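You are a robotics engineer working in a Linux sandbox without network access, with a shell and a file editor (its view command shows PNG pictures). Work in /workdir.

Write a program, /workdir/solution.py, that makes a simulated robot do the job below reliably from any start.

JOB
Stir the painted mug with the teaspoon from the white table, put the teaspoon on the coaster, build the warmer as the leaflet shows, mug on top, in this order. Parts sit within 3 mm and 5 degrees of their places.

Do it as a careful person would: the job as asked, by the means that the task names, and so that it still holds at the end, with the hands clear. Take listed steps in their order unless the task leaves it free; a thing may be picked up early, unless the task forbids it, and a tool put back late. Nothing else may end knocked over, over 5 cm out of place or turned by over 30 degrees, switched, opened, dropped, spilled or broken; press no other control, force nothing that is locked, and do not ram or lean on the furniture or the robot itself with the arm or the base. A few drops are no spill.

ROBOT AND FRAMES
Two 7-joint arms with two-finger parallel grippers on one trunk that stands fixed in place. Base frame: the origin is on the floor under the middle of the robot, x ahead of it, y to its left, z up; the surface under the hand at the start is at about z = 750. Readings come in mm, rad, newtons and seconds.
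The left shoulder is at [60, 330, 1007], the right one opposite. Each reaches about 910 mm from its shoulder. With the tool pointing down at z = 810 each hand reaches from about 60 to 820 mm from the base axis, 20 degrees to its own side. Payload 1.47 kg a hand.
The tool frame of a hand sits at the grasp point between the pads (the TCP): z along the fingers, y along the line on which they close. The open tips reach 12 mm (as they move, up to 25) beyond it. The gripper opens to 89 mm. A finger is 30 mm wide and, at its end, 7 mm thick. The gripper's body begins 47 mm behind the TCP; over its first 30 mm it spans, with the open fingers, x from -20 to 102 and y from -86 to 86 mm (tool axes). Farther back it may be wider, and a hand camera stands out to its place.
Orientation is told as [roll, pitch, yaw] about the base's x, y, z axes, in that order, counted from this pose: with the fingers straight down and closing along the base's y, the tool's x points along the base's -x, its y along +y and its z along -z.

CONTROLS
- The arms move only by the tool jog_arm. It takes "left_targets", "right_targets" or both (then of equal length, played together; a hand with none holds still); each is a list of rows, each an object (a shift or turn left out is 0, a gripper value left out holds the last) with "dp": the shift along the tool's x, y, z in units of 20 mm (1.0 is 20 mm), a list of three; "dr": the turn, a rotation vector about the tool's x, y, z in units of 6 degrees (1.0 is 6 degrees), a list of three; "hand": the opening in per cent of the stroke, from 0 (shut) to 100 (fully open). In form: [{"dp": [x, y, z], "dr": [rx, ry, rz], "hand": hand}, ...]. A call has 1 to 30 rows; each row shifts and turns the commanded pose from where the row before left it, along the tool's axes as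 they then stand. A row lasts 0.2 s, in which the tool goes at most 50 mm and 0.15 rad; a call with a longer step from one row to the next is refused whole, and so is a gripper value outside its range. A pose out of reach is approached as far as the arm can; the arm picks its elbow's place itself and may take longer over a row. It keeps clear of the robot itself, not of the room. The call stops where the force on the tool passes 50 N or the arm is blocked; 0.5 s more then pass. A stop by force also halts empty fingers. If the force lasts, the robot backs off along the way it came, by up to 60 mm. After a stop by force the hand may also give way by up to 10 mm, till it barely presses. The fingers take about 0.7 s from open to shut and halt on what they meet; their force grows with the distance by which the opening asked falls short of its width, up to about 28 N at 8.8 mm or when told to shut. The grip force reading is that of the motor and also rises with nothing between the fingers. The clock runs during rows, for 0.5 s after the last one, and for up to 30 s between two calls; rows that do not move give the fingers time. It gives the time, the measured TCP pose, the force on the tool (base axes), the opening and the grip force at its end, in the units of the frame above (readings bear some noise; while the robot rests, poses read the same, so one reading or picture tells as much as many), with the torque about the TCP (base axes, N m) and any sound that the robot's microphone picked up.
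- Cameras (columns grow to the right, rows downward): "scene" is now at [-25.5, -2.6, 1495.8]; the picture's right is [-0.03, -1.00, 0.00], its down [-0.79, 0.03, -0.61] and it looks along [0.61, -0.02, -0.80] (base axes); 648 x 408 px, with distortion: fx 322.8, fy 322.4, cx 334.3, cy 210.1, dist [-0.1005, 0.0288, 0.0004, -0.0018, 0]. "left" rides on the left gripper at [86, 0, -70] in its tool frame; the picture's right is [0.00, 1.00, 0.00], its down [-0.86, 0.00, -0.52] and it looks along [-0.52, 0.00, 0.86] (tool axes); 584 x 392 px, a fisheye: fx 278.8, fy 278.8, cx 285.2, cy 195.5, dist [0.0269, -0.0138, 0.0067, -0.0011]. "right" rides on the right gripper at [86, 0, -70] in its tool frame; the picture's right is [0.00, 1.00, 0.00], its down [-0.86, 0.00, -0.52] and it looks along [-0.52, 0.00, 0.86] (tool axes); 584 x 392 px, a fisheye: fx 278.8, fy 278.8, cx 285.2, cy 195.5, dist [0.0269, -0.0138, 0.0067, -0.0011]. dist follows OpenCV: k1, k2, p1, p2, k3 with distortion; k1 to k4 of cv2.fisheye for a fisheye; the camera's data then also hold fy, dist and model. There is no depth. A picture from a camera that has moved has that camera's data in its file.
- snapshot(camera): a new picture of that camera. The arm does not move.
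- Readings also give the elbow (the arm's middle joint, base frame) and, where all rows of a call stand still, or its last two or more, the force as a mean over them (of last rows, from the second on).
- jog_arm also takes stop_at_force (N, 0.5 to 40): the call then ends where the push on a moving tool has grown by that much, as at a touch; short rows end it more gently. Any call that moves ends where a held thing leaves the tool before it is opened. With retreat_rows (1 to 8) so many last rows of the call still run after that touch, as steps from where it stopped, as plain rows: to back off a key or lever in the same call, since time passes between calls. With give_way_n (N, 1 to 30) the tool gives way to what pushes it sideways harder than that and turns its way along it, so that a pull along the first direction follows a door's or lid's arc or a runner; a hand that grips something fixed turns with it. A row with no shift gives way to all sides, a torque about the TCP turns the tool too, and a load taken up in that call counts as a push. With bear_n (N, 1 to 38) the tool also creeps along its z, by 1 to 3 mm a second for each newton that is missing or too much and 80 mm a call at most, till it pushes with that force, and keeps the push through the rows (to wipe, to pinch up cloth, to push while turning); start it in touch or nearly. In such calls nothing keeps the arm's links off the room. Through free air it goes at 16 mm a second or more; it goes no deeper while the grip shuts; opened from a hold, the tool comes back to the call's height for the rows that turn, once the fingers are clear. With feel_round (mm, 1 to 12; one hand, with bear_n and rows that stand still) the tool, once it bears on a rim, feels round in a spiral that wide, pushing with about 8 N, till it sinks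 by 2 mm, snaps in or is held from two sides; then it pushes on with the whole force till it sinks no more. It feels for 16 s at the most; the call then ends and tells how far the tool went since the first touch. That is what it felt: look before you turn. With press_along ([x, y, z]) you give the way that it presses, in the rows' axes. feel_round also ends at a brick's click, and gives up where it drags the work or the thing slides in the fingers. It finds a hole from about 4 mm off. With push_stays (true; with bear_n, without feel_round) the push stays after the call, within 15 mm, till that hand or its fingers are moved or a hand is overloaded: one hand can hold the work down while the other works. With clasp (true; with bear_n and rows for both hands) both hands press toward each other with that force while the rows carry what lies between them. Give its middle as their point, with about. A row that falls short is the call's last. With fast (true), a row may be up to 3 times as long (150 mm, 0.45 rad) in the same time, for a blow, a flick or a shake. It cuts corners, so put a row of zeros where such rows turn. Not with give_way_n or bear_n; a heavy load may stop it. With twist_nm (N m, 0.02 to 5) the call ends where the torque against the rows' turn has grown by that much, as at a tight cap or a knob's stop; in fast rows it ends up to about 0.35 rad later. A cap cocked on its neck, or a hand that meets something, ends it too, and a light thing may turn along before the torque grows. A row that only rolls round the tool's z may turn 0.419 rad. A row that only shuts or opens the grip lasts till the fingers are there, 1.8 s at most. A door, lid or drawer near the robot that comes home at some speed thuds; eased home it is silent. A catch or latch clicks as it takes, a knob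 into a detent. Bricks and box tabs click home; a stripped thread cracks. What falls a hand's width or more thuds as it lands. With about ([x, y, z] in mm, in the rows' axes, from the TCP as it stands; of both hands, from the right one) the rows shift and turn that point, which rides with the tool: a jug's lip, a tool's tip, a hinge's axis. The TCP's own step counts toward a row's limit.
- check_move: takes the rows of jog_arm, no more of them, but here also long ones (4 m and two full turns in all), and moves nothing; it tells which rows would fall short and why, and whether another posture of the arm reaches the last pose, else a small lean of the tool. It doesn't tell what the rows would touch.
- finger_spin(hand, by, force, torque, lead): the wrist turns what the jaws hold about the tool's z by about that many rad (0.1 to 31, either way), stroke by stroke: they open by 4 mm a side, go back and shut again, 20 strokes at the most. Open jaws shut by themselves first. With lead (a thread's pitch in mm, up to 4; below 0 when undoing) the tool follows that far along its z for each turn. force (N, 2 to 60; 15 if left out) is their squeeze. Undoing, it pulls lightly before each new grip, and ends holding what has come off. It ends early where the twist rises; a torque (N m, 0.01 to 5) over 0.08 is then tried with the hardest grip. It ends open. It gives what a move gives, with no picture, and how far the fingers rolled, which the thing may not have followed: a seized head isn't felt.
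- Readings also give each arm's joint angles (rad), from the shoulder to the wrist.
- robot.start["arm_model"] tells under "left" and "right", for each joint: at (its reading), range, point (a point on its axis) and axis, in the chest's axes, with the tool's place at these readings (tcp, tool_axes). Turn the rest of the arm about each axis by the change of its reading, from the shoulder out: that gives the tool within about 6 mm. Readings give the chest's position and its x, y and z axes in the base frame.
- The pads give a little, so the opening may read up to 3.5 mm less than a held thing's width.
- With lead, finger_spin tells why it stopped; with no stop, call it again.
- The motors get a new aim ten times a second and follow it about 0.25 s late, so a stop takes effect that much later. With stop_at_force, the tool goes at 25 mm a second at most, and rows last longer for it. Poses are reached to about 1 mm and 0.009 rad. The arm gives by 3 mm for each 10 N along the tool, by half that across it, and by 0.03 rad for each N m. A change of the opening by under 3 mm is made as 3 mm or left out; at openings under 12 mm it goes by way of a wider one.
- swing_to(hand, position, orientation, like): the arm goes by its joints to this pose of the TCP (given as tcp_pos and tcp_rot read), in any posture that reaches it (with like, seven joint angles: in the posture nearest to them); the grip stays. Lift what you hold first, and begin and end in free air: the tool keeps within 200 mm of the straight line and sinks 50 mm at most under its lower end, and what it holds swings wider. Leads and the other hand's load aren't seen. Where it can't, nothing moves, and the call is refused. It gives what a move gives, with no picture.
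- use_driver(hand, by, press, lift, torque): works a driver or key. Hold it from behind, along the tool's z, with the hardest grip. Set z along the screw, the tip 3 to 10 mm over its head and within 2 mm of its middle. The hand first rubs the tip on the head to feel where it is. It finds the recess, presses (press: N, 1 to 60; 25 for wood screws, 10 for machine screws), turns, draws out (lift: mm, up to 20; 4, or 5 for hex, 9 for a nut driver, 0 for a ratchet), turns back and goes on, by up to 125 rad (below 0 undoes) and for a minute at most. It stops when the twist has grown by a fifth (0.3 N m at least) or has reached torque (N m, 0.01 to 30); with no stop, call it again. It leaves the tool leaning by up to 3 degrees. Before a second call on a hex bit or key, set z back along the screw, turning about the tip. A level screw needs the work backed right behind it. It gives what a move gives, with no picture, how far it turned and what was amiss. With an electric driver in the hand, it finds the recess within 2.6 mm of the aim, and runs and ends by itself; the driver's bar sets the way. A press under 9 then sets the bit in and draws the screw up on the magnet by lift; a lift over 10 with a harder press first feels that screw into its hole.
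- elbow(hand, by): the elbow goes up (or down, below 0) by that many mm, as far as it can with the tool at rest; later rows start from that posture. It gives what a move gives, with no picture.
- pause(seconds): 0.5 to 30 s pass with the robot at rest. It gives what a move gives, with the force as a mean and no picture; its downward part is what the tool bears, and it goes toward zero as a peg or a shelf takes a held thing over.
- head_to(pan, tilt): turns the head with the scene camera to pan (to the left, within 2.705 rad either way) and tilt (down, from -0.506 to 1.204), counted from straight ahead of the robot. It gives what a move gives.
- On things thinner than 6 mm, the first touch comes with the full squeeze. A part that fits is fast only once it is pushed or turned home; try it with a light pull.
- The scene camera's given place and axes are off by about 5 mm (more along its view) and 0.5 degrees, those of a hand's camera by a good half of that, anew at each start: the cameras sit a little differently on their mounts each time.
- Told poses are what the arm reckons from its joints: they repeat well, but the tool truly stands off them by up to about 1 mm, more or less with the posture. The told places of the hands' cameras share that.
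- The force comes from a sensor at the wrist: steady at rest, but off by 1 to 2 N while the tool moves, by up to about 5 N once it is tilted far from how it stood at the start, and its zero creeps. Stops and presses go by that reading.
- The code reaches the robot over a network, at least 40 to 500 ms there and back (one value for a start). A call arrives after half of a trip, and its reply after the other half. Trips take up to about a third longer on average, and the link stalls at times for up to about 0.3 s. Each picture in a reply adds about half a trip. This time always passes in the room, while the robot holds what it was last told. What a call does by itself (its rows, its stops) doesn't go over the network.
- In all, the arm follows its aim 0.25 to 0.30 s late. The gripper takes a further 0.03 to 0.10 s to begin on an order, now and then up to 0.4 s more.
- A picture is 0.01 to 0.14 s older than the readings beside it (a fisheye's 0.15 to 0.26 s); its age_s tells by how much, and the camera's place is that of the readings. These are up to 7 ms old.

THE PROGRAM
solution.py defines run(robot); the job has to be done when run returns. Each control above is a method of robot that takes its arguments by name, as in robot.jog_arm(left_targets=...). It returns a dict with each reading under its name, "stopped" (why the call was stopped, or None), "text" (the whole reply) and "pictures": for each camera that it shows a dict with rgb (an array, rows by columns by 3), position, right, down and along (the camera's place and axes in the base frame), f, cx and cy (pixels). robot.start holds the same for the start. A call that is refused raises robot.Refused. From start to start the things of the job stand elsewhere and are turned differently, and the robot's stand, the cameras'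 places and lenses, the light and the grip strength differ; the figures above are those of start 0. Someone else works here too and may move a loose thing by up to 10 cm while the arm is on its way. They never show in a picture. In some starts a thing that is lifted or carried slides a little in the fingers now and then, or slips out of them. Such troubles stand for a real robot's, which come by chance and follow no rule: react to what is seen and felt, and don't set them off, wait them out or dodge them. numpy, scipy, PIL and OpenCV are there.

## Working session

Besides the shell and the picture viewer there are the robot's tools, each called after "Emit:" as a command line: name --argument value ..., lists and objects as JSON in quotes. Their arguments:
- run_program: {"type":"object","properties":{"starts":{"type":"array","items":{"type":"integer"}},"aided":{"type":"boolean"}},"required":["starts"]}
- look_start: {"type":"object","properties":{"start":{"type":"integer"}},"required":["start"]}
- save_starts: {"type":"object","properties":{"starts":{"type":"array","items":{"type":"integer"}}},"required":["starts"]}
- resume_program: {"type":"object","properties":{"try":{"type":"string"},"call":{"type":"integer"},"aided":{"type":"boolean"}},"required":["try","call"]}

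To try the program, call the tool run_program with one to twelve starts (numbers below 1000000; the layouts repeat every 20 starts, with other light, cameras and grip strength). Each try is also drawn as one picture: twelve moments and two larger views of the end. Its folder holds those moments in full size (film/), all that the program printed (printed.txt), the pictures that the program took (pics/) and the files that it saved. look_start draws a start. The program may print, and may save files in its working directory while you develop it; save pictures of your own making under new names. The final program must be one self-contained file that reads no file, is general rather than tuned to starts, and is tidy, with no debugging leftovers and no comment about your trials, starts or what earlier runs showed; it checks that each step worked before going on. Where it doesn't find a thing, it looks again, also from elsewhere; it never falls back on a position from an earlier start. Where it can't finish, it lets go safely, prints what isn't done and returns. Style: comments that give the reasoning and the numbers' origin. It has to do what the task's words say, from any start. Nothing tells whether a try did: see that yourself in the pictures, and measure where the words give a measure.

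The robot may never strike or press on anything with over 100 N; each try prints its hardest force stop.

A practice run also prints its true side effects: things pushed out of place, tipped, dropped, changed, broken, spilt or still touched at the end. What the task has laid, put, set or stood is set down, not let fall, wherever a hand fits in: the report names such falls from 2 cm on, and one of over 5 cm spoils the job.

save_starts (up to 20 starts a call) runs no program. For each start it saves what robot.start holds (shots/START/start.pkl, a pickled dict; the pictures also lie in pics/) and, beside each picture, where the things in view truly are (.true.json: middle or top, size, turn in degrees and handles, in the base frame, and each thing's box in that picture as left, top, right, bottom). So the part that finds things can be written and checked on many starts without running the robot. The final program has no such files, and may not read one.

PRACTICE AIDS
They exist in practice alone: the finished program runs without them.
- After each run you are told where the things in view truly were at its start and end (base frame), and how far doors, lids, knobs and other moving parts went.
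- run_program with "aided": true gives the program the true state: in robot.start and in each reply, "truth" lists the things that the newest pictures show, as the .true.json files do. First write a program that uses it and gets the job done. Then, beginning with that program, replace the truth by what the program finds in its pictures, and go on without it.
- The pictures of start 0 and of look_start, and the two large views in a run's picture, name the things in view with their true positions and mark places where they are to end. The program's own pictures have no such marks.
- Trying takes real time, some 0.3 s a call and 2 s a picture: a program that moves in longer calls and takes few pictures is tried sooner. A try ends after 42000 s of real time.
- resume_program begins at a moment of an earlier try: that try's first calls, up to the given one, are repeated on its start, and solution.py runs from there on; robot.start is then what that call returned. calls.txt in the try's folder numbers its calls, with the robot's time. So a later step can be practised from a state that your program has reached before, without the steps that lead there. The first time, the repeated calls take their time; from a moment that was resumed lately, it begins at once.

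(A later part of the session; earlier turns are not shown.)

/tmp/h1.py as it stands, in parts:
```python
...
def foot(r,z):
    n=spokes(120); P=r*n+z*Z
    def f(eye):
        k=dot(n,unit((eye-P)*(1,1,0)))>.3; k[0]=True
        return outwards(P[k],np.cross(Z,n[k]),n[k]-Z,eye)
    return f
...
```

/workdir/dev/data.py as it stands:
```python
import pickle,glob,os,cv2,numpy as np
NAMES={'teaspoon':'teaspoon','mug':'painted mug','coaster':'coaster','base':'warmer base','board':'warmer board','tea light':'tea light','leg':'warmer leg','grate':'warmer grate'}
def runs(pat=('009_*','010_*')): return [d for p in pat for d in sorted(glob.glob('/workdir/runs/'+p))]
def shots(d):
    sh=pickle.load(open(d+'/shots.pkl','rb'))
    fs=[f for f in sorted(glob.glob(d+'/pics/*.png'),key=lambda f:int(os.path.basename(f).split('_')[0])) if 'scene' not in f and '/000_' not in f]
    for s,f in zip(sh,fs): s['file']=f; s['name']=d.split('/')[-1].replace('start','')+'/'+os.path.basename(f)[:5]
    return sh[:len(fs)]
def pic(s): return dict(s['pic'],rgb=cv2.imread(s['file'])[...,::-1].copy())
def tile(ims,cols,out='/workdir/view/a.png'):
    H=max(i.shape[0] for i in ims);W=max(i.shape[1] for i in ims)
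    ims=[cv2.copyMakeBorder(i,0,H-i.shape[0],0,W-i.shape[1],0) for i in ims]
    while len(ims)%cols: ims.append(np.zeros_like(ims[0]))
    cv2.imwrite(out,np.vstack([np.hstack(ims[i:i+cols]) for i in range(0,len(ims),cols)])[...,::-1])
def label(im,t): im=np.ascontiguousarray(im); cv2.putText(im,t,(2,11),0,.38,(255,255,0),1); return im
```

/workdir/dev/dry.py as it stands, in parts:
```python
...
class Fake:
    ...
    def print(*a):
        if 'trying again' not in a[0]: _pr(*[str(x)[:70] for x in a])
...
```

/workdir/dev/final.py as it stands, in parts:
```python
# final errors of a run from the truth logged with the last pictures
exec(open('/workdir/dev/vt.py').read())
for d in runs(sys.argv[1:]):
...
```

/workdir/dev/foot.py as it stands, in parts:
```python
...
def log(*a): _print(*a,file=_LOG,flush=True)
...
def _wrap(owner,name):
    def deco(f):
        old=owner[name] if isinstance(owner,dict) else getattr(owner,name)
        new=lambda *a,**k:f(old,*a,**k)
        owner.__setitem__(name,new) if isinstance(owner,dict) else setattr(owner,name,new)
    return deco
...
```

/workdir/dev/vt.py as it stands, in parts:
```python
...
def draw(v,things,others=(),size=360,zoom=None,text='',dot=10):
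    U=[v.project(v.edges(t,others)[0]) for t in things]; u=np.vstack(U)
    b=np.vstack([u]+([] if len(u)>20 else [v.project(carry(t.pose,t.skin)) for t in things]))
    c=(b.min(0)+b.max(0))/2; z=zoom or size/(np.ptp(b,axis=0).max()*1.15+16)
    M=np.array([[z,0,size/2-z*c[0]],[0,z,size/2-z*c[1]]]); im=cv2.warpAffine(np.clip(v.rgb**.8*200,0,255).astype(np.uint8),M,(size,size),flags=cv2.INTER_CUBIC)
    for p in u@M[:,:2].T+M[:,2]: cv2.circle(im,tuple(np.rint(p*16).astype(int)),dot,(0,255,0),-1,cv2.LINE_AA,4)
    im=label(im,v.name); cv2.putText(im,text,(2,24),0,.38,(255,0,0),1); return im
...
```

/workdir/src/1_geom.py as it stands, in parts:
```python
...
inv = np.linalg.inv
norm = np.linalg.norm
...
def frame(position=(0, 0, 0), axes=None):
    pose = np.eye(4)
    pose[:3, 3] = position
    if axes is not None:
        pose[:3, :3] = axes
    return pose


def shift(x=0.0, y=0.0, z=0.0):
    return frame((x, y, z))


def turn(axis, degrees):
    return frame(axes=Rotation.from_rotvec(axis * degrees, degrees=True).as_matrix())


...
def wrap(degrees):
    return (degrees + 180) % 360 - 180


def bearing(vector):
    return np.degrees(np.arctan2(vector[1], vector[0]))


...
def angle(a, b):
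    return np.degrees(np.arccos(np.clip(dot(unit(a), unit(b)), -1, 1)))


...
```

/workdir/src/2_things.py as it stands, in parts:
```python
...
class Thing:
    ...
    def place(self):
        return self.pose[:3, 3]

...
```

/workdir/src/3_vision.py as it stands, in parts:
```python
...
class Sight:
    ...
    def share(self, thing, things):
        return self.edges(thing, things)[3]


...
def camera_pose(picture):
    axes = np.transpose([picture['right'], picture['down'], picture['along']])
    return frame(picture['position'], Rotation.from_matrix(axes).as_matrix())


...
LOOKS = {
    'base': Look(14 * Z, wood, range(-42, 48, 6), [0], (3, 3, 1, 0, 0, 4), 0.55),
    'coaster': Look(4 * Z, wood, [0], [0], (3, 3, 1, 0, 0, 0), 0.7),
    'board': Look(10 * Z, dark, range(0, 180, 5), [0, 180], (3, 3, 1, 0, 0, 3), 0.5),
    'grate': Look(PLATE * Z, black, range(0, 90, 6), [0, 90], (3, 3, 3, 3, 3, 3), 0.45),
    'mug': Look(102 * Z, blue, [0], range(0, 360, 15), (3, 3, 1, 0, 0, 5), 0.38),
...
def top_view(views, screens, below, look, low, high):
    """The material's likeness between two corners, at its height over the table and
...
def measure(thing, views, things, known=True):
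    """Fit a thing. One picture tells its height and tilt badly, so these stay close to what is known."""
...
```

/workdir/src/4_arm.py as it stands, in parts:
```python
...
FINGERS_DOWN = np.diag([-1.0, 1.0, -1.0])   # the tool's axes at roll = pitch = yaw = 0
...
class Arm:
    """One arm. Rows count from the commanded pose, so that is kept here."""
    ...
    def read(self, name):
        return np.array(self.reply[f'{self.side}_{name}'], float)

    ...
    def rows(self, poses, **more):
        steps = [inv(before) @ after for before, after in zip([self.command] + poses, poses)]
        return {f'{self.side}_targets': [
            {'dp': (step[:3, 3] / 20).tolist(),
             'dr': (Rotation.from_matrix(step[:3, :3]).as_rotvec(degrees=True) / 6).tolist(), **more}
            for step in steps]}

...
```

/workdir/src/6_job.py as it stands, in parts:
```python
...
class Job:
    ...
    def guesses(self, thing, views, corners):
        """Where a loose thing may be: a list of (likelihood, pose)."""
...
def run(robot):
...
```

```bash
cd /workdir && cp -r src old/src_023 && cat > dev/endcheck.py <<'E'
import numpy as np,sys
def check(n,mug,base,grate,light,spoon,coaster):
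    ax=np.array(mug[:2])-18.1*np.array([np.cos(np.radians(mug[2])),np.sin(np.radians(mug[2]))])
    N=np.linalg.norm; w=lambda a,k:((a*k+180)%360-180)/k
    print(n,'mug-grate %.1f mug-base %.1f grate-base %.1f light-base %.1f spoon %.0f | yaw mug %.0f grate %.0f'%(N(ax-grate[:2]),N(ax-base[:2]),N(np.subtract(grate[:2],base[:2])),N(np.subtract(light,base[:2])),N(np.subtract(spoon,coaster)),w(mug[2]-grate[2]-90,2),w(grate[2]-base[2],4)))
E
python3 - <<'E'
exec(open('/workdir/dev/endcheck.py').read())
check(152,(614,-68,-178),(633,-69,-89),(633,-69,-89),(633,-68),(567,-236),(566,-240))
check(153,(709,-168,-53),(698,-155,-54),(698,-153,-144),(697,-156),(597,-342),(597,-355))
check(154,(651,-158,-174),(669,-158,5),(669,-157,-85),(668,-158),(731,-330),(739,-345))
check(155,(642,-25,105),(647,-43,-75),(648,-43,-165),(647,-43),(625,-300),(627,-309))
check(156,(601,-115,-87),(599,-98,93),(600,-98,-177),(601,-99),(606,-312),(609,-325))
check(157,(693,-170,-31),(677,-161,-120),(678,-161,-121),(677,-161),(489,44),(487,51))
check(158,(518,20,89),(517,2,-92),(517,2,-1),(517,2),(480,-233),(482,-237))
check(159,(573,-55,-83),(570,-39,-83),(571,-38,-173),(570,-40),(597,-249),(599,-253))
check(160,(635,-12,91),(634,-31,0),(634,-31,-180),(635,-31),(606,-233),(616,-244))
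check(161,(578,-63,-77),(573,-47,-77),(574,-46,-167),(573,-46),(574,-273),(578,-279))
check(162,(536,-21,8),(519,-23,-82),(519,-24,-81),(520,-24),(585,-220),(586,-225))
E
ls runs/023_start151 runs/023_start151/pics | head -120; cut -c1-200 runs/023_start151/calls.txt | head -70
```

```text
152 mug-grate 1.9 mug-base 1.9 grate-base 0.0 light-base 1.0 spoon 4 | yaw mug 1 grate 0
153 mug-grate 0.6 mug-base 1.5 grate-base 2.0 light-base 1.4 spoon 13 | yaw mug 1 grate 0
154 mug-grate 0.9 mug-base 1.9 grate-base 1.0 light-base 1.0 spoon 17 | yaw mug 1 grate 0
155 mug-grate 1.4 mug-base 0.6 grate-base 1.0 light-base 0.0 spoon 9 | yaw mug 0 grate 0
156 mug-grate 1.1 mug-base 1.5 grate-base 1.0 light-base 2.2 spoon 13 | yaw mug 0 grate 0
157 mug-grate 0.6 mug-base 0.6 grate-base 1.0 light-base 0.0 spoon 7 | yaw mug 0 grate -1
158 mug-grate 0.7 mug-base 0.7 grate-base 0.0 light-base 0.0 spoon 4 | yaw mug 0 grate 1
159 mug-grate 1.0 mug-base 2.1 grate-base 1.4 light-base 1.0 spoon 4 | yaw mug 0 grate 0
160 mug-grate 1.6 mug-base 1.6 grate-base 0.0 light-base 1.0 spoon 15 | yaw mug 1 grate 0
161 mug-grate 0.6 mug-base 1.9 grate-base 1.4 light-base 1.0 spoon 7 | yaw mug 0 grate 0
162 mug-grate 1.0 mug-base 1.1 grate-base 1.0 light-base 1.4 spoon 5 | yaw mug -1 grate 1
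runs/023_start151:
calls.txt
film
film.png
pics
printed.txt
solution.py

runs/023_start151/pics:
000_left.json
000_left.png
000_right.json
000_right.png
000_scene.json
000_scene.png
007_left.json
007_left.png
010_left.json
010_left.png
014_left.json
014_left.png
020_right.json
020_right.png
024_right.json
024_right.png
027_right.json
027_right.png
031_right.json
031_right.png
036_right.json
036_right.png
056_right.json
056_right.png
060_right.json
060_right.png
065_right.json
065_right.png
076_left.json
076_left.png
081_left.json
081_left.png
085_left.json
085_left.png
088_left.json
088_left.png
092_left.json
092_left.png
097_left.json
097_left.png
100_left.json
100_left.png
104_left.json
104_left.png
109_left.json
109_left.png
112_left.json
112_left.png
116_left.json
116_left.png
124_left.json
124_left.png
156_right.json
156_right.png
161_right.json
161_right.png
162_right.json
162_right.png
166_right.json
166_right.png
171_right.json
171_right.png
177_left.json
177_left.png
181_left.json
181_left.png
184_left.json
184_left.png
189_right.json
189_right.png
193_right.json
193_right.png
196_right.json
196_right.png
202_left.json
202_left.png
205_left.json
205_left.png
209_left.json
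209_left.png
212_left.json
212_left.png
215_left.json
215_left.png
219_left.json
219_left.png
225_left.json
225_left.png
228_left.json
228_left.png
234_right.json
234_right.png
237_right.json
237_right.png
243_right.json
243_right.png
1 0.2 s check_move
2 7.0 s jog_arm
3 7.3 s check_move
4 14.1 s jog_arm
5 14.4 s snapshot
6 14.8 s check_move
7 18.4 s jog_arm
8 18.7 s snapshot
9 19.1 s check_move
10 22.8 s jog_arm
11 23.0 s snapshot
12 23.5 s check_move
13 28.5 s jog_arm
14 28.8 s check_move
15 32.7 s jog_arm
16 32.9 s snapshot
17 33.3 s check_move
18 37.0 s jog_arm
19 37.3 s snapshot
20 37.7 s check_move
21 41.3 s jog_arm
22 41.6 s snapshot
23 54.5 s check_move
24 58.5 s jog_arm
25 58.8 s snapshot
26 61.1 s jog_arm
27 61.4 s check_move
28 63.9 s jog_arm
29 64.1 s snapshot
30 65.6 s jog_arm
31 66.8 s jog_arm
32 68.0 s jog_arm
33 69.5 s jog_arm
34 72.0 s jog_arm
35 73.0 s jog_arm
36 74.5 s jog_arm
37 76.3 s jog_arm
38 77.5 s check_move
39 79.6 s jog_arm
40 80.8 s jog_arm
41 82.3 s jog_arm
42 84.0 s jog_arm
43 84.6 s check_move
44 86.4 s jog_arm
45 86.7 s snapshot
46 87.5 s check_move
47 91.5 s jog_arm
48 91.8 s snapshot
49 92.6 s check_move
50 99.5 s jog_arm
51 101.1 s jog_arm
52 101.4 s snapshot
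53 105.5 s check_move
54 111.7 s jog_arm
55 113.3 s jog_arm
56 114.5 s elbow
57 116.1 s jog_arm
58 116.4 s check_move
59 122.6 s jog_arm
60 122.9 s snapshot
61 123.8 s check_move
62 130.6 s jog_arm
63 132.8 s jog_arm
64 133.1 s snapshot
65 133.9 s check_move
66 140.8 s jog_arm
67 141.0 s snapshot
68 144.3 s check_move
69 147.0 s jog_arm
70 147.2 s snapshot
```

View /workdir/runs/023_start151/film.png

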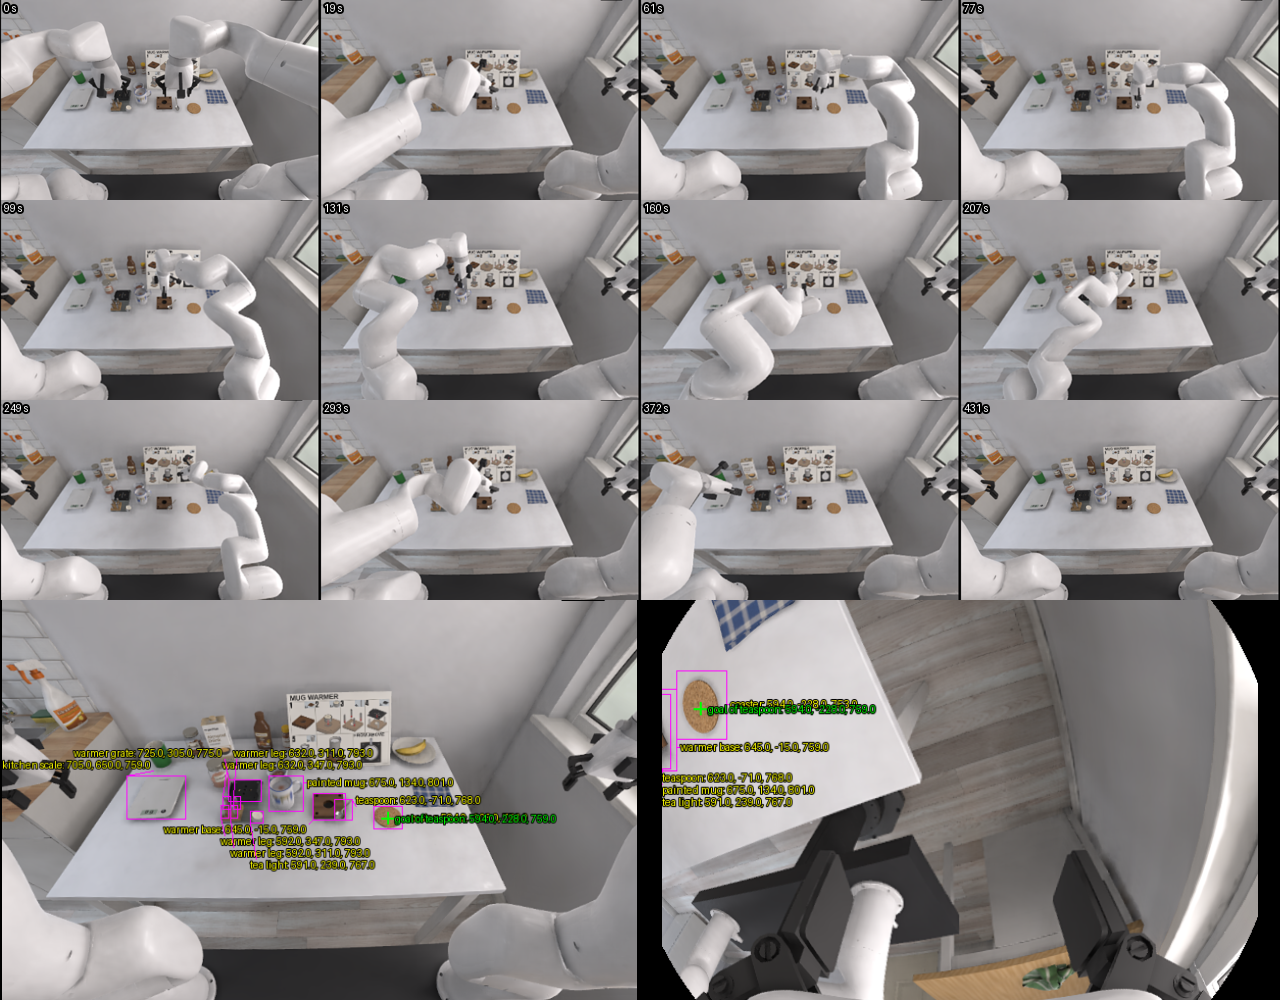

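```bash
cd /workdir && cat dev/mont.py | head -30 && python3 dev/mont.py /tmp/m151.png 3 1 0 runs/023_start151/pics/{036_right,056_right,060_right,065_right,076_left,081_left}.png && cat dev/vt.py && sed -n 70,213p runs/023_start151/calls.txt | awk '{printf "%s:%s:%s ",$1,$2,substr($4,1,4)}'
```

```text
import cv2,numpy as np,sys
# usage: mont.py out cols scale rot files...
out,cols,sc,rot=sys.argv[1],int(sys.argv[2]),float(sys.argv[3]),int(sys.argv[4])
ims=[]
for f in sys.argv[5:]:
    crop=None
    if ':' in f: f,c=f.split(':'); crop=list(map(int,c.split(',')))
    im=cv2.imread(f)
    if crop: im=im[crop[1]:crop[3],crop[0]:crop[2]]
    if rot: im=im[::-1,::-1]
    im=cv2.resize(im,None,fx=sc,fy=sc,interpolation=cv2.INTER_CUBIC if sc>1 else cv2.INTER_AREA)
    cv2.putText(im,f.split('/')[-1][:-4],(3,14),0,.5,(0,255,255),1)
    ims.append(im)
H=max(i.shape[0] for i in ims);W=max(i.shape[1] for i in ims)
ims=[cv2.copyMakeBorder(i,0,H-i.shape[0],0,W-i.shape[1],0) for i in ims]
while len(ims)%cols: ims.append(np.zeros_like(ims[0]))
cv2.imwrite(out,np.vstack([np.hstack(ims[i:i+cols]) for i in range(0,len(ims),cols)]))
# offline vision test helpers (exec it)
import sys,time,glob; sys.path.insert(0,'/workdir/dev')
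from data import *
for _f in sorted(glob.glob('/workdir/src/*.py')): exec(compile(open(_f).read(),_f,'exec'))
np.set_printoptions(precision=2,suppress=True,linewidth=200)
MID={'teaspoon':(0,0,7),'mug':(18.1,0,51.5),'coaster':(0,0,3),'base':(0,0,9),'board':(0,0,12),'tea light':(0,0,11),'leg':(0,0,35),'grate':(0,0,9)}
class FakeArm:
    def __init__(s): s.mount_error=np.eye(4); s.load=None
    calibrate=Arm.calibrate; align=Arm.align
    def view(s,sh,load='auto'):
        if isinstance(load,str): load=sh['load'] and Thing(sh['load'][0],sh['load'][1].copy(),Thing('hand',sh['tool'],solids=[0]))
        p=pic(sh); s.lens=p; s.pose=sh['tool']; s.width=sh['width']; s.camera=inv(s.pose)@camera_pose(p); s.load=load
        v=View(s,p); v.raw=p['rgb']; v.name=sh['name']; return v
def true_pose(kind,t):
    c=np.array(t['centre']);yaw=t['yaw']+(90 if kind in('grate','board') else 0)
    return frame(c)@turn(Z,yaw)@frame(-np.array(MID[kind]))
def true_things(sh):
    out=[]
    for k,n in NAMES.items():
        for t in sh['truth']:
            if t['name']==n: th=Thing(k,true_pose(k,t)); th.tilt=t['tilt']; th.centre=np.array(t['centre']); out.append(th)
    return out
def truth_of(sh,th):
    c=[t for t in true_things(sh) if t.kind==th.kind]
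    return min(c,key=lambda t:norm(t.centre-carry(th.pose,MID[th.kind]))) if c else None
def believed(sh):
    """(things except the load, the thing looked at)"""
    T=[Thing(k,p.copy()) for k,p,_ in sh['things']]; i=[t for t in sh['tag'] if isinstance(t,int)]
    return [t for t,x in zip(T,sh['things']) if not x[2]],T[i[0]] if i else None
def draw(v,things,others=(),size=360,zoom=None,text='',dot=10):
    U=[v.project(v.edges(t,others)[0]) for t in things]; u=np.vstack(U)
    b=np.vstack([u]+([] if len(u)>20 else [v.project(carry(t.pose,t.skin)) for t in things]))
    c=(b.min(0)+b.max(0))/2; z=zoom or size/(np.ptp(b,axis=0).max()*1.15+16)
    M=np.array([[z,0,size/2-z*c[0]],[0,z,size/2-z*c[1]]]); im=cv2.warpAffine(np.clip(v.rgb**.8*200,0,255).astype(np.uint8),M,(size,size),flags=cv2.INTER_CUBIC)
    for p in u@M[:,:2].T+M[:,2]: cv2.circle(im,tuple(np.rint(p*16).astype(int)),dot,(0,255,0),-1,cv2.LINE_AA,4)
    im=label(im,v.name); cv2.putText(im,text,(2,24),0,.38,(255,0,0),1); return im
def vec(P): return np.r_[P[:3,3],Rotation.from_matrix(P[:3,:3]).as_rotvec(degrees=True)]
def load_run(d):
    sh=shots(d); arms={}
    for side in('left','right'):
        a=arms[side]=FakeArm(); V=[a.view(s) for s in sh if s['side']==side and s['tag']=='survey'][:3]; a.calibrate(V)
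        T=believed([s for s in sh if s['tag']!='survey'][0])[0]; m=a.mount_error; a.align(V,T[:3],T); a.tilt=vec(inv(m)@a.mount_error)[3:]
    return sh,arms
70:147.2:snap 71:148.1:chec 72:151.9:jog_ 73:152.2:snap 74:153.5:chec 75:160.3:jog_ 76:161.5:jog_ 77:161.8:snap 78:166.2:chec 79:168.2:jog_ 80:168.4:snap 81:169.3:chec 82:174.9:jog_ 83:175.2:snap 84:176.2:chec 85:181.9:jog_ 86:183.5:jog_ 87:183.8:snap 88:187.5:chec 89:190.4:jog_ 90:190.7:snap 91:191.8:chec 92:198.2:jog_ 93:198.5:snap 94:199.7:chec 95:206.5:jog_ 96:207.9:jog_ 97:209.6:jog_ 98:211.2:elbo 99:212.7:jog_ 100:212.9:snap 101:218.4:chec 102:218.7:chec 103:219.0:chec 104:219.2:chec 105:219.5:chec 106:219.8:chec 107:220.1:chec 108:220.3:chec 109:220.6:chec 110:220.9:chec 111:221.1:chec 112:221.4:chec 113:221.7:chec 114:228.6:jog_ 115:229.6:jog_ 116:230.1:chec 117:230.4:chec 118:230.6:chec 119:230.9:chec 120:231.2:chec 121:231.5:chec 122:231.7:chec 123:232.0:chec 124:232.3:chec 125:232.5:chec 126:232.8:chec 127:233.1:chec 128:233.7:chec 129:240.5:jog_ 130:240.8:snap 131:241.9:chec 132:248.7:jog_ 133:249.9:jog_ 134:250.2:snap 135:251.0:snap 136:253.2:chec 137:260.1:jog_ 138:261.3:jog_ 139:261.6:snap 140:263.8:chec 141:270.6:jog_ 142:271.9:jog_ 143:272.2:snap 144:277.7:chec 145:284.4:jog_ 146:284.6:chec 147:288.5:jog_ 148:288.7:snap 149:289.2:chec 150:292.8:jog_ 151:293.1:snap 152:293.5:chec 153:296.9:jog_ 154:297.2:snap 155:297.6:chec 156:302.7:jog_ 157:302.9:chec 158:306.8:jog_ 159:307.1:snap 160:307.5:chec 161:311.1:jog_ 162:311.4:snap 163:311.8:chec 164:315.2:jog_ 165:315.5:snap 166:328.1:chec 167:333.2:jog_ 168:333.4:chec 169:336.7:jog_ 170:336.9:snap 171:337.6:chec 172:341.5:jog_ 173:341.7:snap 174:342.4:chec 175:347.7:jog_ 176:347.9:snap 177:349.8:chec 178:352.4:jog_ 179:352.7:snap 180:354.8:chec 181:361.2:jog_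 182:361.5:snap 183:365.2:chec 184:371.6:jog_ 185:371.9:snap 186:372.3:chec 187:376.1:jog_ 188:379.6:swin 189:379.9:chec 190:385.7:jog_ 191:386.0:snap 192:386.4:chec 193:389.8:jog_ 194:390.1:snap 195:390.5:chec 196:395.6:jog_ 197:395.9:chec 198:399.7:jog_ 199:400.0:snap 200:400.4:chec 201:404.0:jog_ 202:404.3:snap 203:404.7:chec 204:408.1:jog_ 205:409.7:jog_ 206:410.9:elbo 207:412.5:jog_ 208:412.8:snap 209:421.8:chec 210:426.8:jog_ 211:428.5:jog_ 212:429.6:elbo 213:431.0:jog_ 
```

View /tmp/m151.png

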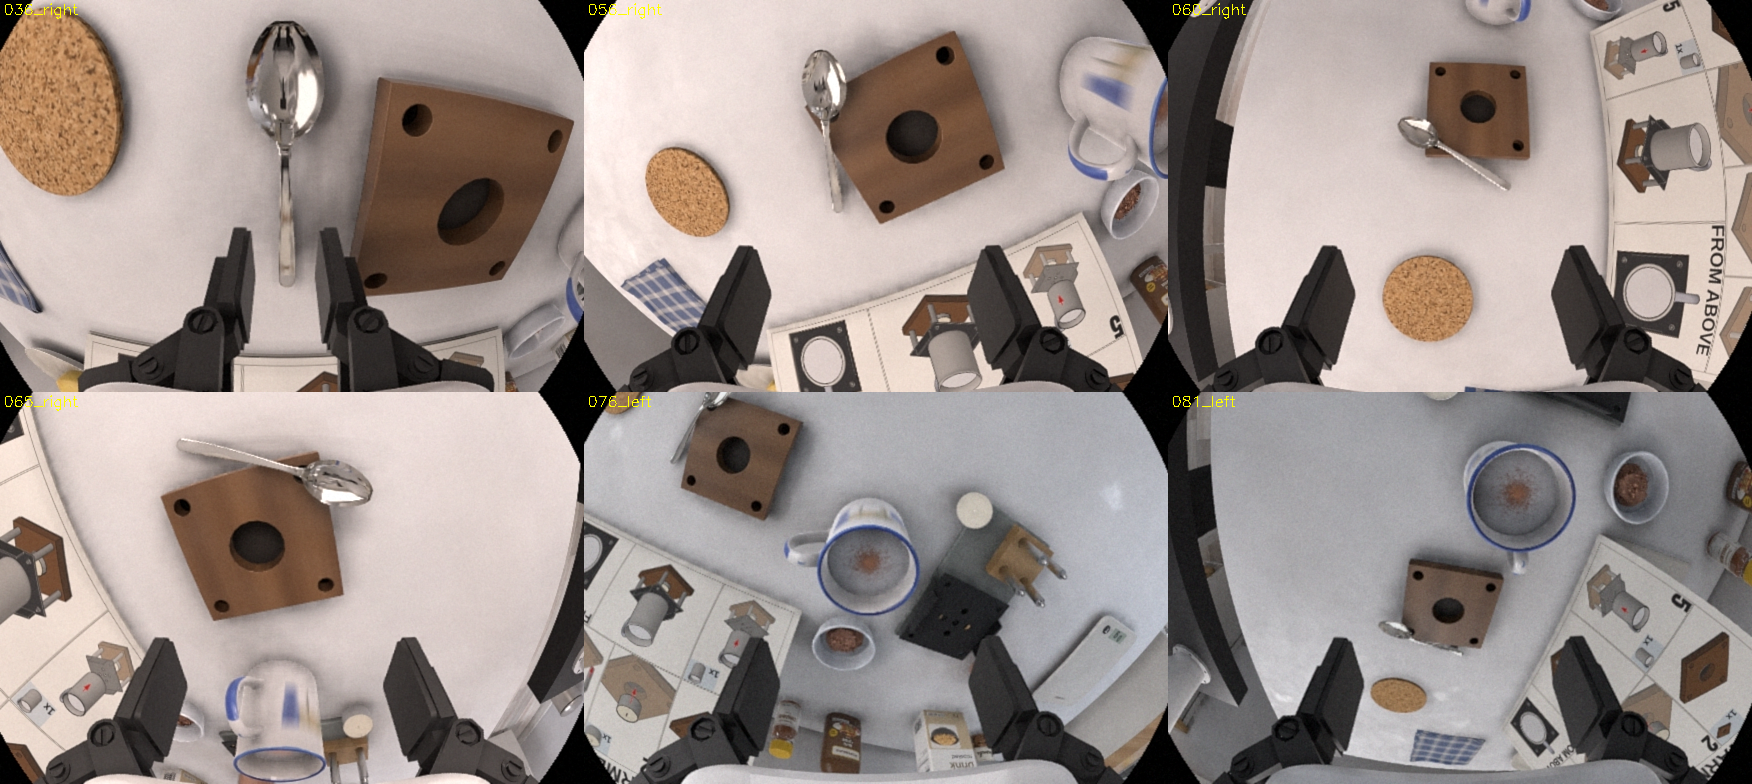

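```bash
cd /workdir && cat dev/data.py && cat runs/023_start151/pics/056_right.json && cat dev/dry.py && cat dev/inject.py dev/faults.py dev/short.py
```

```text
import pickle,glob,os,cv2,numpy as np
NAMES={'teaspoon':'teaspoon','mug':'painted mug','coaster':'coaster','base':'warmer base','board':'warmer board','tea light':'tea light','leg':'warmer leg','grate':'warmer grate'}
def runs(pat=('009_*','010_*')): return [d for p in pat for d in sorted(glob.glob('/workdir/runs/'+p))]
def shots(d):
    sh=pickle.load(open(d+'/shots.pkl','rb'))
    fs=[f for f in sorted(glob.glob(d+'/pics/*.png'),key=lambda f:int(os.path.basename(f).split('_')[0])) if 'scene' not in f and '/000_' not in f]
    for s,f in zip(sh,fs): s['file']=f; s['name']=d.split('/')[-1].replace('start','')+'/'+os.path.basename(f)[:5]
    return sh[:len(fs)]
def pic(s): return dict(s['pic'],rgb=cv2.imread(s['file'])[...,::-1].copy())
def tile(ims,cols,out='/workdir/view/a.png'):
    H=max(i.shape[0] for i in ims);W=max(i.shape[1] for i in ims)
    ims=[cv2.copyMakeBorder(i,0,H-i.shape[0],0,W-i.shape[1],0) for i in ims]
    while len(ims)%cols: ims.append(np.zeros_like(ims[0]))
    cv2.imwrite(out,np.vstack([np.hstack(ims[i:i+cols]) for i in range(0,len(ims),cols)])[...,::-1])
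def label(im,t): im=np.ascontiguousarray(im); cv2.putText(im,t,(2,11),0,.38,(255,255,0),1); return im
{"position": [572.2, -11.6, 958.0], "right": [0.474, 0.8805, -0.0036], "down": [0.7571, -0.4056, 0.5121], "along": [0.4494, -0.2455, -0.8589], "f": 278.8, "cx": 285.2, "cy": 195.5, "fy": 278.8, "dist": [0.0269, -0.0138, 0.0067, -0.0011], "model": "fisheye", "age_s": 0.187}# dry run with a fake robot and true poses: planning only
import sys,pickle,json,glob,os,time
os.chdir('/tmp')
for f in sorted(glob.glob('/workdir/src/*.py')): exec(compile(open(f).read(),f,'exec'))
np.set_printoptions(precision=1,suppress=True,linewidth=200)
NAMES={'teaspoon':'teaspoon','mug':'painted mug','coaster':'coaster','base':'warmer base','board':'warmer board','tea light':'tea light'}
def true_pose(kind,t):
    c=np.array(t['centre']);yaw=t['yaw']+(90 if kind in('grate','board') else 0)
    return frame(c-Z*t['size'][2]/2)@turn(Z,yaw)@shift(-18.5 if kind=='mug' else 0)
class Fake:
    class Refused(Exception): pass
    def __init__(s,n):
        s.start=pickle.load(open(f'/workdir/shots/{n}/start.pkl','rb')); s.r=dict(s.start); s.t=0; s.notes=[]
        s.truth={}
        for f in glob.glob(f'/workdir/shots/{n}/**/*.true.json',recursive=True):
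            j=json.load(open(f))
            for t in (j if isinstance(j,list) else j['things']): s.truth[t['name']]=t
    def pose(s,side): return frame(s.r[side+'_tcp_pos'],Rotation.from_euler('xyz',s.r[side+'_tcp_rot']).as_matrix()@FINGERS_DOWN)
    def walk(s,k):
        side='left' if 'left_targets' in k else 'right'; P=s.pose(side); out=[]
        for r in k[side+'_targets']: P=P@frame(np.array(r['dp'])*20)@turn(np.array(r['dr']),6); out.append(P)
        return side,out,k[side+'_targets']
    def jog_arm(s,**k):
        side,out,rows=s.walk(k); P=out[-1]; assert len(rows)<=30 and all(norm(r['dp'])<2.5 and norm(r['dr'])<1.43 for r in rows)
        s.r[side+'_tcp_pos']=P[:3,3]; s.r[side+'_tcp_rot']=Rotation.from_matrix(P[:3,:3]@FINGERS_DOWN).as_euler('xyz'); s.t+=.2*len(rows)+.8
        if 'hand' in rows[0]:
            w=rows[0]['hand']*.89; f=sys._getframe(4)
            if f.f_code.co_name=='pick_up' and abs(w-f.f_locals['how'].shut)<.1: w={'teaspoon':8,'tea light':37.4,'leg':12,'grate':3,'mug':80}[f.f_locals['thing'].kind]+58*('ends' in f.f_locals['hold'])
            s.r[side+'_width']=w
        return dict(s.r,stopped=None)
    def check_move(s,**k):
        side,out,_=s.walk(k); c=J.arms[side=='right'].posture(np.array(out))[1].max()
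        if c>PROHIBITIVE: s.notes.append('x')
        if c>PROHIBITIVE and os.environ.get('V'):
            a=J.arms[side=='right']; cs=a.posture(np.array(out))[1]; d=lambda P:f"{P[:3,3].round()} h{wrap(heading_of(P)):.0f} t{90-angle(P[:3,0],Z):.0f}"
            o=over; L=[]; globals()['over']=lambda v,e,l:(L.append(round(float(v[0]))),o(v,e,l))[1]; a.posture(out[cs.argmax()][None]); globals()['over']=o
            print(side,a.load and a.load.kind,d(a.pose),'->',d(out[-1]),'| worst',d(out[cs.argmax()]),'j6,span,j5,j7,wx',[L[i] for i in(0,1,3,5,6)])
        return {'text':'fall short' if c>PROHIBITIVE else ''}
    def swing_to(s,hand,position,orientation,like=None):
        s.notes.append('SWING'); s.r[hand+'_tcp_pos']=position; s.r[hand+'_tcp_rot']=orientation; return dict(s.r)
    def snapshot(s,camera):
        a=J.arms[camera=='right']; C=a.pose@a.camera; s.t+=.4
        return {'pictures':{camera:dict(a.lens,position=C[:3,3],right=C[:3,0],down=C[:3,1],along=C[:3,2])}}
def locate(th,views,things,guesses=()):
    if th.place[2]<0: th.pose=true_pose(th.kind,R.truth[NAMES[th.kind]])
    elif sys._getframe(2).f_code.co_name!='find': R.notes.append('%s%d'%(th.kind[:3] if th.kind!='tea light' else 'lig',10*views[-1].share(th,things)))
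    return True
likely_legs=likely_poses=lambda *a:[]; check_grip=measure=lambda *a:1; fit_load=lambda *a:(0,0); is_even=lambda v,m:R.notes.append("E%d"%(10*v.sees(carry(m.pose,np.vstack([r*spokes(3*r) for r in range(1,28,2)])+75*Z)).mean())) or True; Arm.calibrate=Arm.align=lambda *a:0
_i=Job.__init__
def init(s,r):
    global J; J=s; _i(s,r)
Job.__init__=init
Arm.is_wound=False
if os.environ.get('DROP'):
    rng=np.random.default_rng(int(os.environ['DROP'])); _p=Job.pick_up; _l=locate
    def locate(th,*a):
        if getattr(th,'fall',None) is not None: th.pose,th.fall=th.fall,None
        n=len(R.notes); _l(th,*a); del R.notes[n:]; return True
    def pick_up(s,arm,th,hold,grip,views):
        _p(s,arm,th,hold,grip,views)
        if hasattr(th,'fall'): R.notes.append('%s:%s%.0f'%(''.join(w[0] for w in hold.split()),arm.side[0],90-angle(arm.pose[:3,0],Z)))
        if th.kind in('leg','teaspoon') and not hasattr(th,'fall'):
            R.notes.append('|')
            while True:
                if th.kind=='teaspoon': P=s.mug.pose@turn(Z,rng.uniform(0,360))@shift(36,0,MUG_RIM)@turn(Y,90+26)@shift(39,0,-2); break
                p=th.place+(s.base.place-th.place)*rng.uniform(0,.7)+rng.normal(size=3)*40
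                P=at_rest(th,frame(p)@turn(Z,rng.uniform(0,360))@turn(Y,90)@shift(z=-35),s.things); pts=carry(P,SOLIDS['leg'][0].skin(5))
                if pts[:,2].max()<TABLE+25 and s.room.beyond(pts).max()<0 and min(o.distance(pts).min() for o in s.things if o is not th)>-1: break
            th.fall=P; R.r[arm.side+'_width']=0; arm.rise(1)
    Job.pick_up=pick_up; _pr=print
    def print(*a):
        if 'trying again' not in a[0]: _pr(*[str(x)[:70] for x in a])
    _ps=Job.persist
    def persist(s,step):
        try: _ps(s,step)
        except Trouble as e:
            R.notes.append('FAIL(%s)'%str(e)[:22])
            if not hasattr(step,'args'): raise
            th,g,_=step.args; pickle.dump([(t.kind,t.pose,t is th) for t in s.things],open(f'/tmp/fail_{n}_{len(R.notes)}.pkl','wb')); th.parent=g.support; th.local=g.seats[0]
            for a in s.arms: a.load=a.hold=None
    Job.persist=persist
for n in sys.argv[1:]:
    R=Fake(n); t0=time.time()
    if 'warmer board' not in R.truth: g=R.truth['warmer grate']; R.truth['warmer board']=dict(centre=carry(true_pose('grate',g),(-45,0,-4)),yaw=g['yaw'],size=[0,0,24])
    if not all(v in R.truth for v in NAMES.values()): print(n,'truth lacks',[v for v in NAMES.values() if v not in R.truth]); continue
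    run(R); print(n,'sim %.0f cpu %.0f'%(R.t,time.time()-t0),*R.notes)
# practice only: let the load go at some row of the next travel (_DROP[0] = share of the way)
_DROP=[None]; _RNG=[]
@_wrap(Job,'__init__')
def _(old,s,robot): old(s,robot); _RNG[:]=[np.random.default_rng(int(robot.start['pictures']['left']['rgb'].sum()))]
@_wrap(Arm,'jog')
def _(old,s,poses,touch=None,**more):
    if _DROP[0] is None or s.load is None or len(poses)<9 or touch: return old(s,poses,touch,**more)
    k=int(_DROP[0]*(len(poses)-2)); _DROP[0]=None; poses=poses[:k+4]; rows=s.rows(poses); rows[s.side+'_targets'][k]['hand']=(s.width+4)/.89
    log('INJECT',s.load.kind,k); s.reply=s.call('jog_arm',**rows); s.command=poses[-1]; s.set_opening(0); log('DID NOT FALL'); return False
# practice only: in each job, drop the spoon (in the mug or on the way) and two legs, once each
_CASE={}
@_wrap(Job,'pick_up')
def _(old,s,arm,th,hold,grip,views):
    old(s,arm,th,hold,grip,views); log('HELD',hold,arm.width)
    if th in _CASE: return
    _CASE[th]=1
    if th in (s.legs[0],s.legs[3]): _DROP[0]=_RNG[0].uniform(.25,1)
    if th is s.grate and _RNG[0].random()<.4: _DROP[0]=_RNG[0].uniform(.1,.6)
    if th is s.light and _RNG[0].random()<.4: _DROP[0]=_RNG[0].uniform(0,.2)
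    if th is s.spoon and _RNG[0].random()<.7:
        s.bring(arm,s.dip,95); arm.rise(-_RNG[0].uniform(60,95)); a=arm.load; arm.load=None; arm.set_opening(14); arm.rise(40); arm.load=a; log('INJECT spoon in mug'); arm.set_opening(0)
STIR_TURNS=1; _SHORT=True; spokes_=spokes; spokes=lambda n: spokes_(1 if n==6 else n)
```

```bash
cd /workdir && cat > dev/replay.py <<'E'
# replay the pictures of an unlogged try through the program (ideal fake robot): replay.py RUNDIR NSNAPS [slip-after-snap ...]
import sys,json,glob,os
os.chdir('/tmp')
for f in sorted(glob.glob(os.environ.get('SRC','/workdir/src')+'/*.py'))+['/workdir/dev/foot.py']: exec(compile(open(f).read(),f,'exec'))
D='/workdir/runs/'+sys.argv[1]; STOP=int(sys.argv[2]); SLIPS=list(map(int,sys.argv[3:]))
def load(f): return dict(json.load(open(f[:-3]+'json')),rgb=cv2.imread(f)[...,::-1].copy(),name=os.path.basename(f))
class Done(BaseException): pass
class Fake:
    class Refused(Exception): pass
    def __init__(s):
        s.r=s.start=pickle.load(open('/workdir/shots/0/start.pkl','rb')); s.cam={}; s.n=0; s.r['text']=''
        for side in('left','right'):
            s.cam[side]=inv(s.pose(side))@camera_pose(s.r['pictures'][side]); s.r['pictures'][side]=p=load(f'{D}/pics/000_{side}.png'); s.set(side,camera_pose(p)@inv(s.cam[side]))
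        s.files=[f for f in sorted(glob.glob(D+'/pics/*.png')) if '/000_' not in f]
    def pose(s,side): return frame(s.r[side+'_tcp_pos'],Rotation.from_euler('xyz',s.r[side+'_tcp_rot']).as_matrix()@FINGERS_DOWN)
    def set(s,side,P): s.r[side+'_tcp_pos']=P[:3,3]; s.r[side+'_tcp_rot']=Rotation.from_matrix(P[:3,:3]@FINGERS_DOWN).as_euler('xyz')
    def jog_arm(s,**k):
        side='left' if 'left_targets' in k else 'right'; P=_J[0].arms[side=='right'].command; rows=k[side+'_targets']
        for r in rows: P=P@frame(np.array(r['dp'])*20)@turn(np.array(r['dr']),6)
        s.set(side,P)
        if 'hand' in rows[0]:
            w=rows[0]['hand']*.89; f=sys._getframe(5)
            if f.f_code.co_name=='pick_up' and abs(w-f.f_locals['how'].shut)<.1: w={'teaspoon':8,'tea light':37.4,'leg':12,'grate':3,'mug':80}[f.f_locals['thing'].kind]
            s.r[side+'_width']=w
        elif s.n in SLIPS and _J[0].arms[side=='right'].load and len(rows)>5: s.r[side+'_width']=0
        return dict(s.r,stopped=None)
    def check_move(s,**k): return {'text':''}
    def snapshot(s,camera):
        if s.n==STOP: raise Done
        p=load(s.files[s.n]); s.n+=1; log('FILE',p['name'])
        if camera not in p['name']: log('DIVERGED'); raise Done
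        a=_J[0].arms[camera=='right']; s.set(camera,camera_pose(p)@inv(s.cam[camera])); a.reply=dict(s.r); a.command=a.pose
        return {'pictures':{camera:p}}
Arm.is_wound=False; Job.clear_hands=lambda s:0; VIEWS=[]
@_wrap(Arm,'look')
def _(old,s): v=old(s); v.name=str(len(VIEWS)); VIEWS.append(v); return v
try: run(Fake())
except Done: pass
if os.environ.get('THEN'): exec(open(os.environ['THEN']).read())
E
timeout 550 python3 dev/replay.py 023_start151 20 8; grep -v '^   \.' /tmp/log.txt | cut -c1-150
```

```text
the fingers missed the teaspoon; trying again
no hand had the reach and the room for the teaspoon; trying again
no hand had the reach and the room for the teaspoon; trying again
no hand had the reach and the room for the teaspoon; trying again
FILE 007_left.png
FILE 010_left.png
FILE 014_left.png
FILE 020_right.png
FILE 024_right.png
FILE 027_right.png
LOC mug 6 views 24 guesses first 0.00 best 0.70 share 0.15 [670.3 152.9 751.6] moved 1881.7 71.7  4.2s
LOC base 6 views 4 guesses first 0.15 best 0.87 share 1.00 [646.1 -12.6 752.2] moved 1867.6 0.1  0.9s
LOC coaster 6 views 1 guesses first 0.12 best 0.89 share 1.00 [ 595.4 -224.8  751.7] moved 1863.8 0.0  0.1s
LOC board 6 views 8 guesses first 0.13 best 0.78 share 0.00 [680.9 306.4 751.4] moved 1903.9 0.2  1.1s
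LOC tea light 6 views 1 guesses first 0.06 best 0.91 share 0.00 [591.5 243.5 759.4] moved 1872.1 21.5  0.2s
LOC teaspoon 6 views 8 guesses first 0.01 best 0.69 share 1.00 [ 640.8 -103.9  752.4] moved 1868.8 178.1  1.2s
LOC mug 6 views 0 guesses first 0.76 best 0.76 share 0.12 [670.2 152.6 749.7] moved 0.5 0.3  0.2s
LOC base 6 views 0 guesses first 0.95 best 0.95 share 1.00 [645.3 -13.9 749.4] moved 1.7 0.2  0.2s
LOC coaster 6 views 0 guesses first 0.96 best 0.96 share 1.00 [ 593.7 -226.8  750.7] moved 2.7 0.0  0.1s
LOC board 6 views 0 guesses first 0.87 best 0.87 share 0.00 [680.6 305.9 749.9] moved 1.6 0.2  0.1s
LOC tea light 6 views 0 guesses first 0.99 best 0.99 share 0.00 [591.2 243.3 757.9] moved 1.6 0.2  0.1s
LOC teaspoon 6 views 0 guesses first 0.70 best 0.70 share 1.00 [ 640.2 -105.4  750.9] moved 2.3 0.3  0.1s
PLAN teaspoon mug right 182 -1 0.2s
FILE 031_right.png
LOC teaspoon 1 views 8 guesses first 0.69 best 0.69 share 1.00 [ 639.  -106.4  751.2] moved 1.6 1.0  0.2s
FILE 036_right.png
LOC teaspoon 1 views 0 guesses first 0.62 best 0.62 share 1.00 [ 638.8 -106.4  751. ] moved 0.2 0.2  0.0s
PRINT the fingers missed the teaspoon; trying again
FILE 056_right.png
FILE 060_right.png
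FILE 065_right.png
LOC teaspoon 3 views 80 guesses first 0.08 best 0.68 share 0.35 [637.5 143.5 818.8] moved 259.1 108.4  2.6s
PLAN tipped teaspoon mug left 206 -71 0.2s
FILE 076_left.png
FILE 081_left.png
FILE 085_left.png
LOC teaspoon 3 views 8 guesses first 0.13 best 0.49 share 0.30 [798.4  46.4 749.9] moved 200.2 120.8  0.5s
PLAN teaspoon mug None
PLAN teaspoon table None
PRINT no hand had the reach and the room for the teaspoon; trying again
FILE 088_left.png
FILE 092_left.png
FILE 097_left.png
LOC teaspoon 3 views 80 guesses first 0.39 best 0.49 share 1.00 [798.6 -91.9 749.9] moved 138.2 0.9  2.9s
PLAN teaspoon mug None
PLAN teaspoon table None
PRINT no hand had the reach and the room for the teaspoon; trying again
FILE 100_left.png
FILE 104_left.png
FILE 109_left.png
LOC teaspoon 3 views 80 guesses first 0.38 best 0.54 share 0.00 [985.9  47.4 749.7] moved 233.4 168.2  1.2s
PLAN teaspoon mug None
PLAN teaspoon table None
PRINT no hand had the reach and the room for the teaspoon; trying again
```

```bash
cd /workdir && cat > /tmp/t1.py <<'E'
J=_J[0]; V=VIEWS[8:11]; th=J.spoon
sys.path.insert(0,'/workdir/dev'); from data import tile,label
src=open('/workdir/dev/vt.py').read(); exec(src[src.index('def draw'):src.index('def vec')])
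th.pose=shift(630,-60,750); th.lost=True
G=J.guesses(th,V,(th.place[:2]-220,th.place[:2]+220)); R=[]
for l,g in G:
    th.pose=g; sc=measure(th,V,J.things,False); seen=max(v.share(th,J.things) for v in V)
    R.append(((sc-.25)*seen+l/2,sc,seen,l,g,th.pose))
for r in R[:8]+sorted(R[8:],key=lambda r:-r[0])[:4]: _print('%.2f sc %.2f seen %.2f like %.2f'%r[:4],r[4][:3,3],round(bearing(r[4][:3,0])),round(angle(r[4][:3,2],Z)),'->',r[5][:3,3],round(bearing(r[5][:3,0])),round(angle(r[5][:3,2],Z)))
ims=[]
for P in (min(R[:8],key=lambda r:norm(r[5][:2,3]-(623,-71))+abs(wrap(bearing(r[5][:3,0])-152)))[5],max(R,key=lambda r:r[0])[5]):
    th.pose=P; ims+=[draw(v,[th],J.things) for v in V]
top=top_view(V,[J.mug],[t for t in J.things if t is not th],LOOKS['teaspoon'],np.array([410,-280]),np.array([850,160]))
ims.insert(3,cv2.resize(np.dstack([top*255]*3).astype(np.uint8),(360,360)))
tile(ims,4,'/tmp/a.png')
E
THEN=/tmp/t1.py timeout 550 python3 dev/replay.py 023_start151 11 8
```

```text
the fingers missed the teaspoon; trying again
0.23 sc 0.46 seen 1.00 like 0.06 [796. -72. 750.] -92 0 -> [797.4 -70.6 750.8] -93 0
0.22 sc 0.45 seen 1.00 like 0.06 [796. -72. 750.] 88 0 -> [797.5 -72.5 750.6] 93 0
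0.24 sc 0.47 seen 1.00 like 0.03 [796.  38. 750.] 92 0 -> [797.6  36.6 750.7] 93 0
0.20 sc 0.43 seen 1.00 like 0.03 [796.  38. 750.] -88 0 -> [797.8  37.7 750.5] -92 0
0.02 sc 0.28 seen 1.00 like -0.01 [678.  -50.  767.4] 136 0 -> [677.3 -50.1 767.5] 140 0
-0.14 sc 0.11 seen 0.95 like -0.01 [678.  -50.  767.4] -44 0 -> [681.8 -47.4 767.3] -51 0
0.02 sc 0.30 seen 1.00 like -0.04 [678.   16.  767.4] -136 0 -> [677.9  11.5 767.8] -139 1
-0.16 sc 0.11 seen 0.96 like -0.04 [678.   16.  767.4] 44 0 -> [681.8  11.  767. ] 54 0
0.33 sc 0.49 seen 0.35 like 0.50 [650.5 141.8 821.4] 29 110 -> [637.5 143.5 818.8] 39 108
0.32 sc 0.47 seen 0.32 like 0.50 [652.6 138.5 821.4] 39 110 -> [639.5 141.4 819.9] 64 104
0.30 sc 0.46 seen 0.23 like 0.50 [648.9 145.4 821.4] 19 110 -> [641.  145.5 819.6] 20 109
0.29 sc 0.68 seen 0.09 like 0.50 [649.3 160.8 821.4] -21 110 -> [645.9 160.8 820.7] -24 108
```

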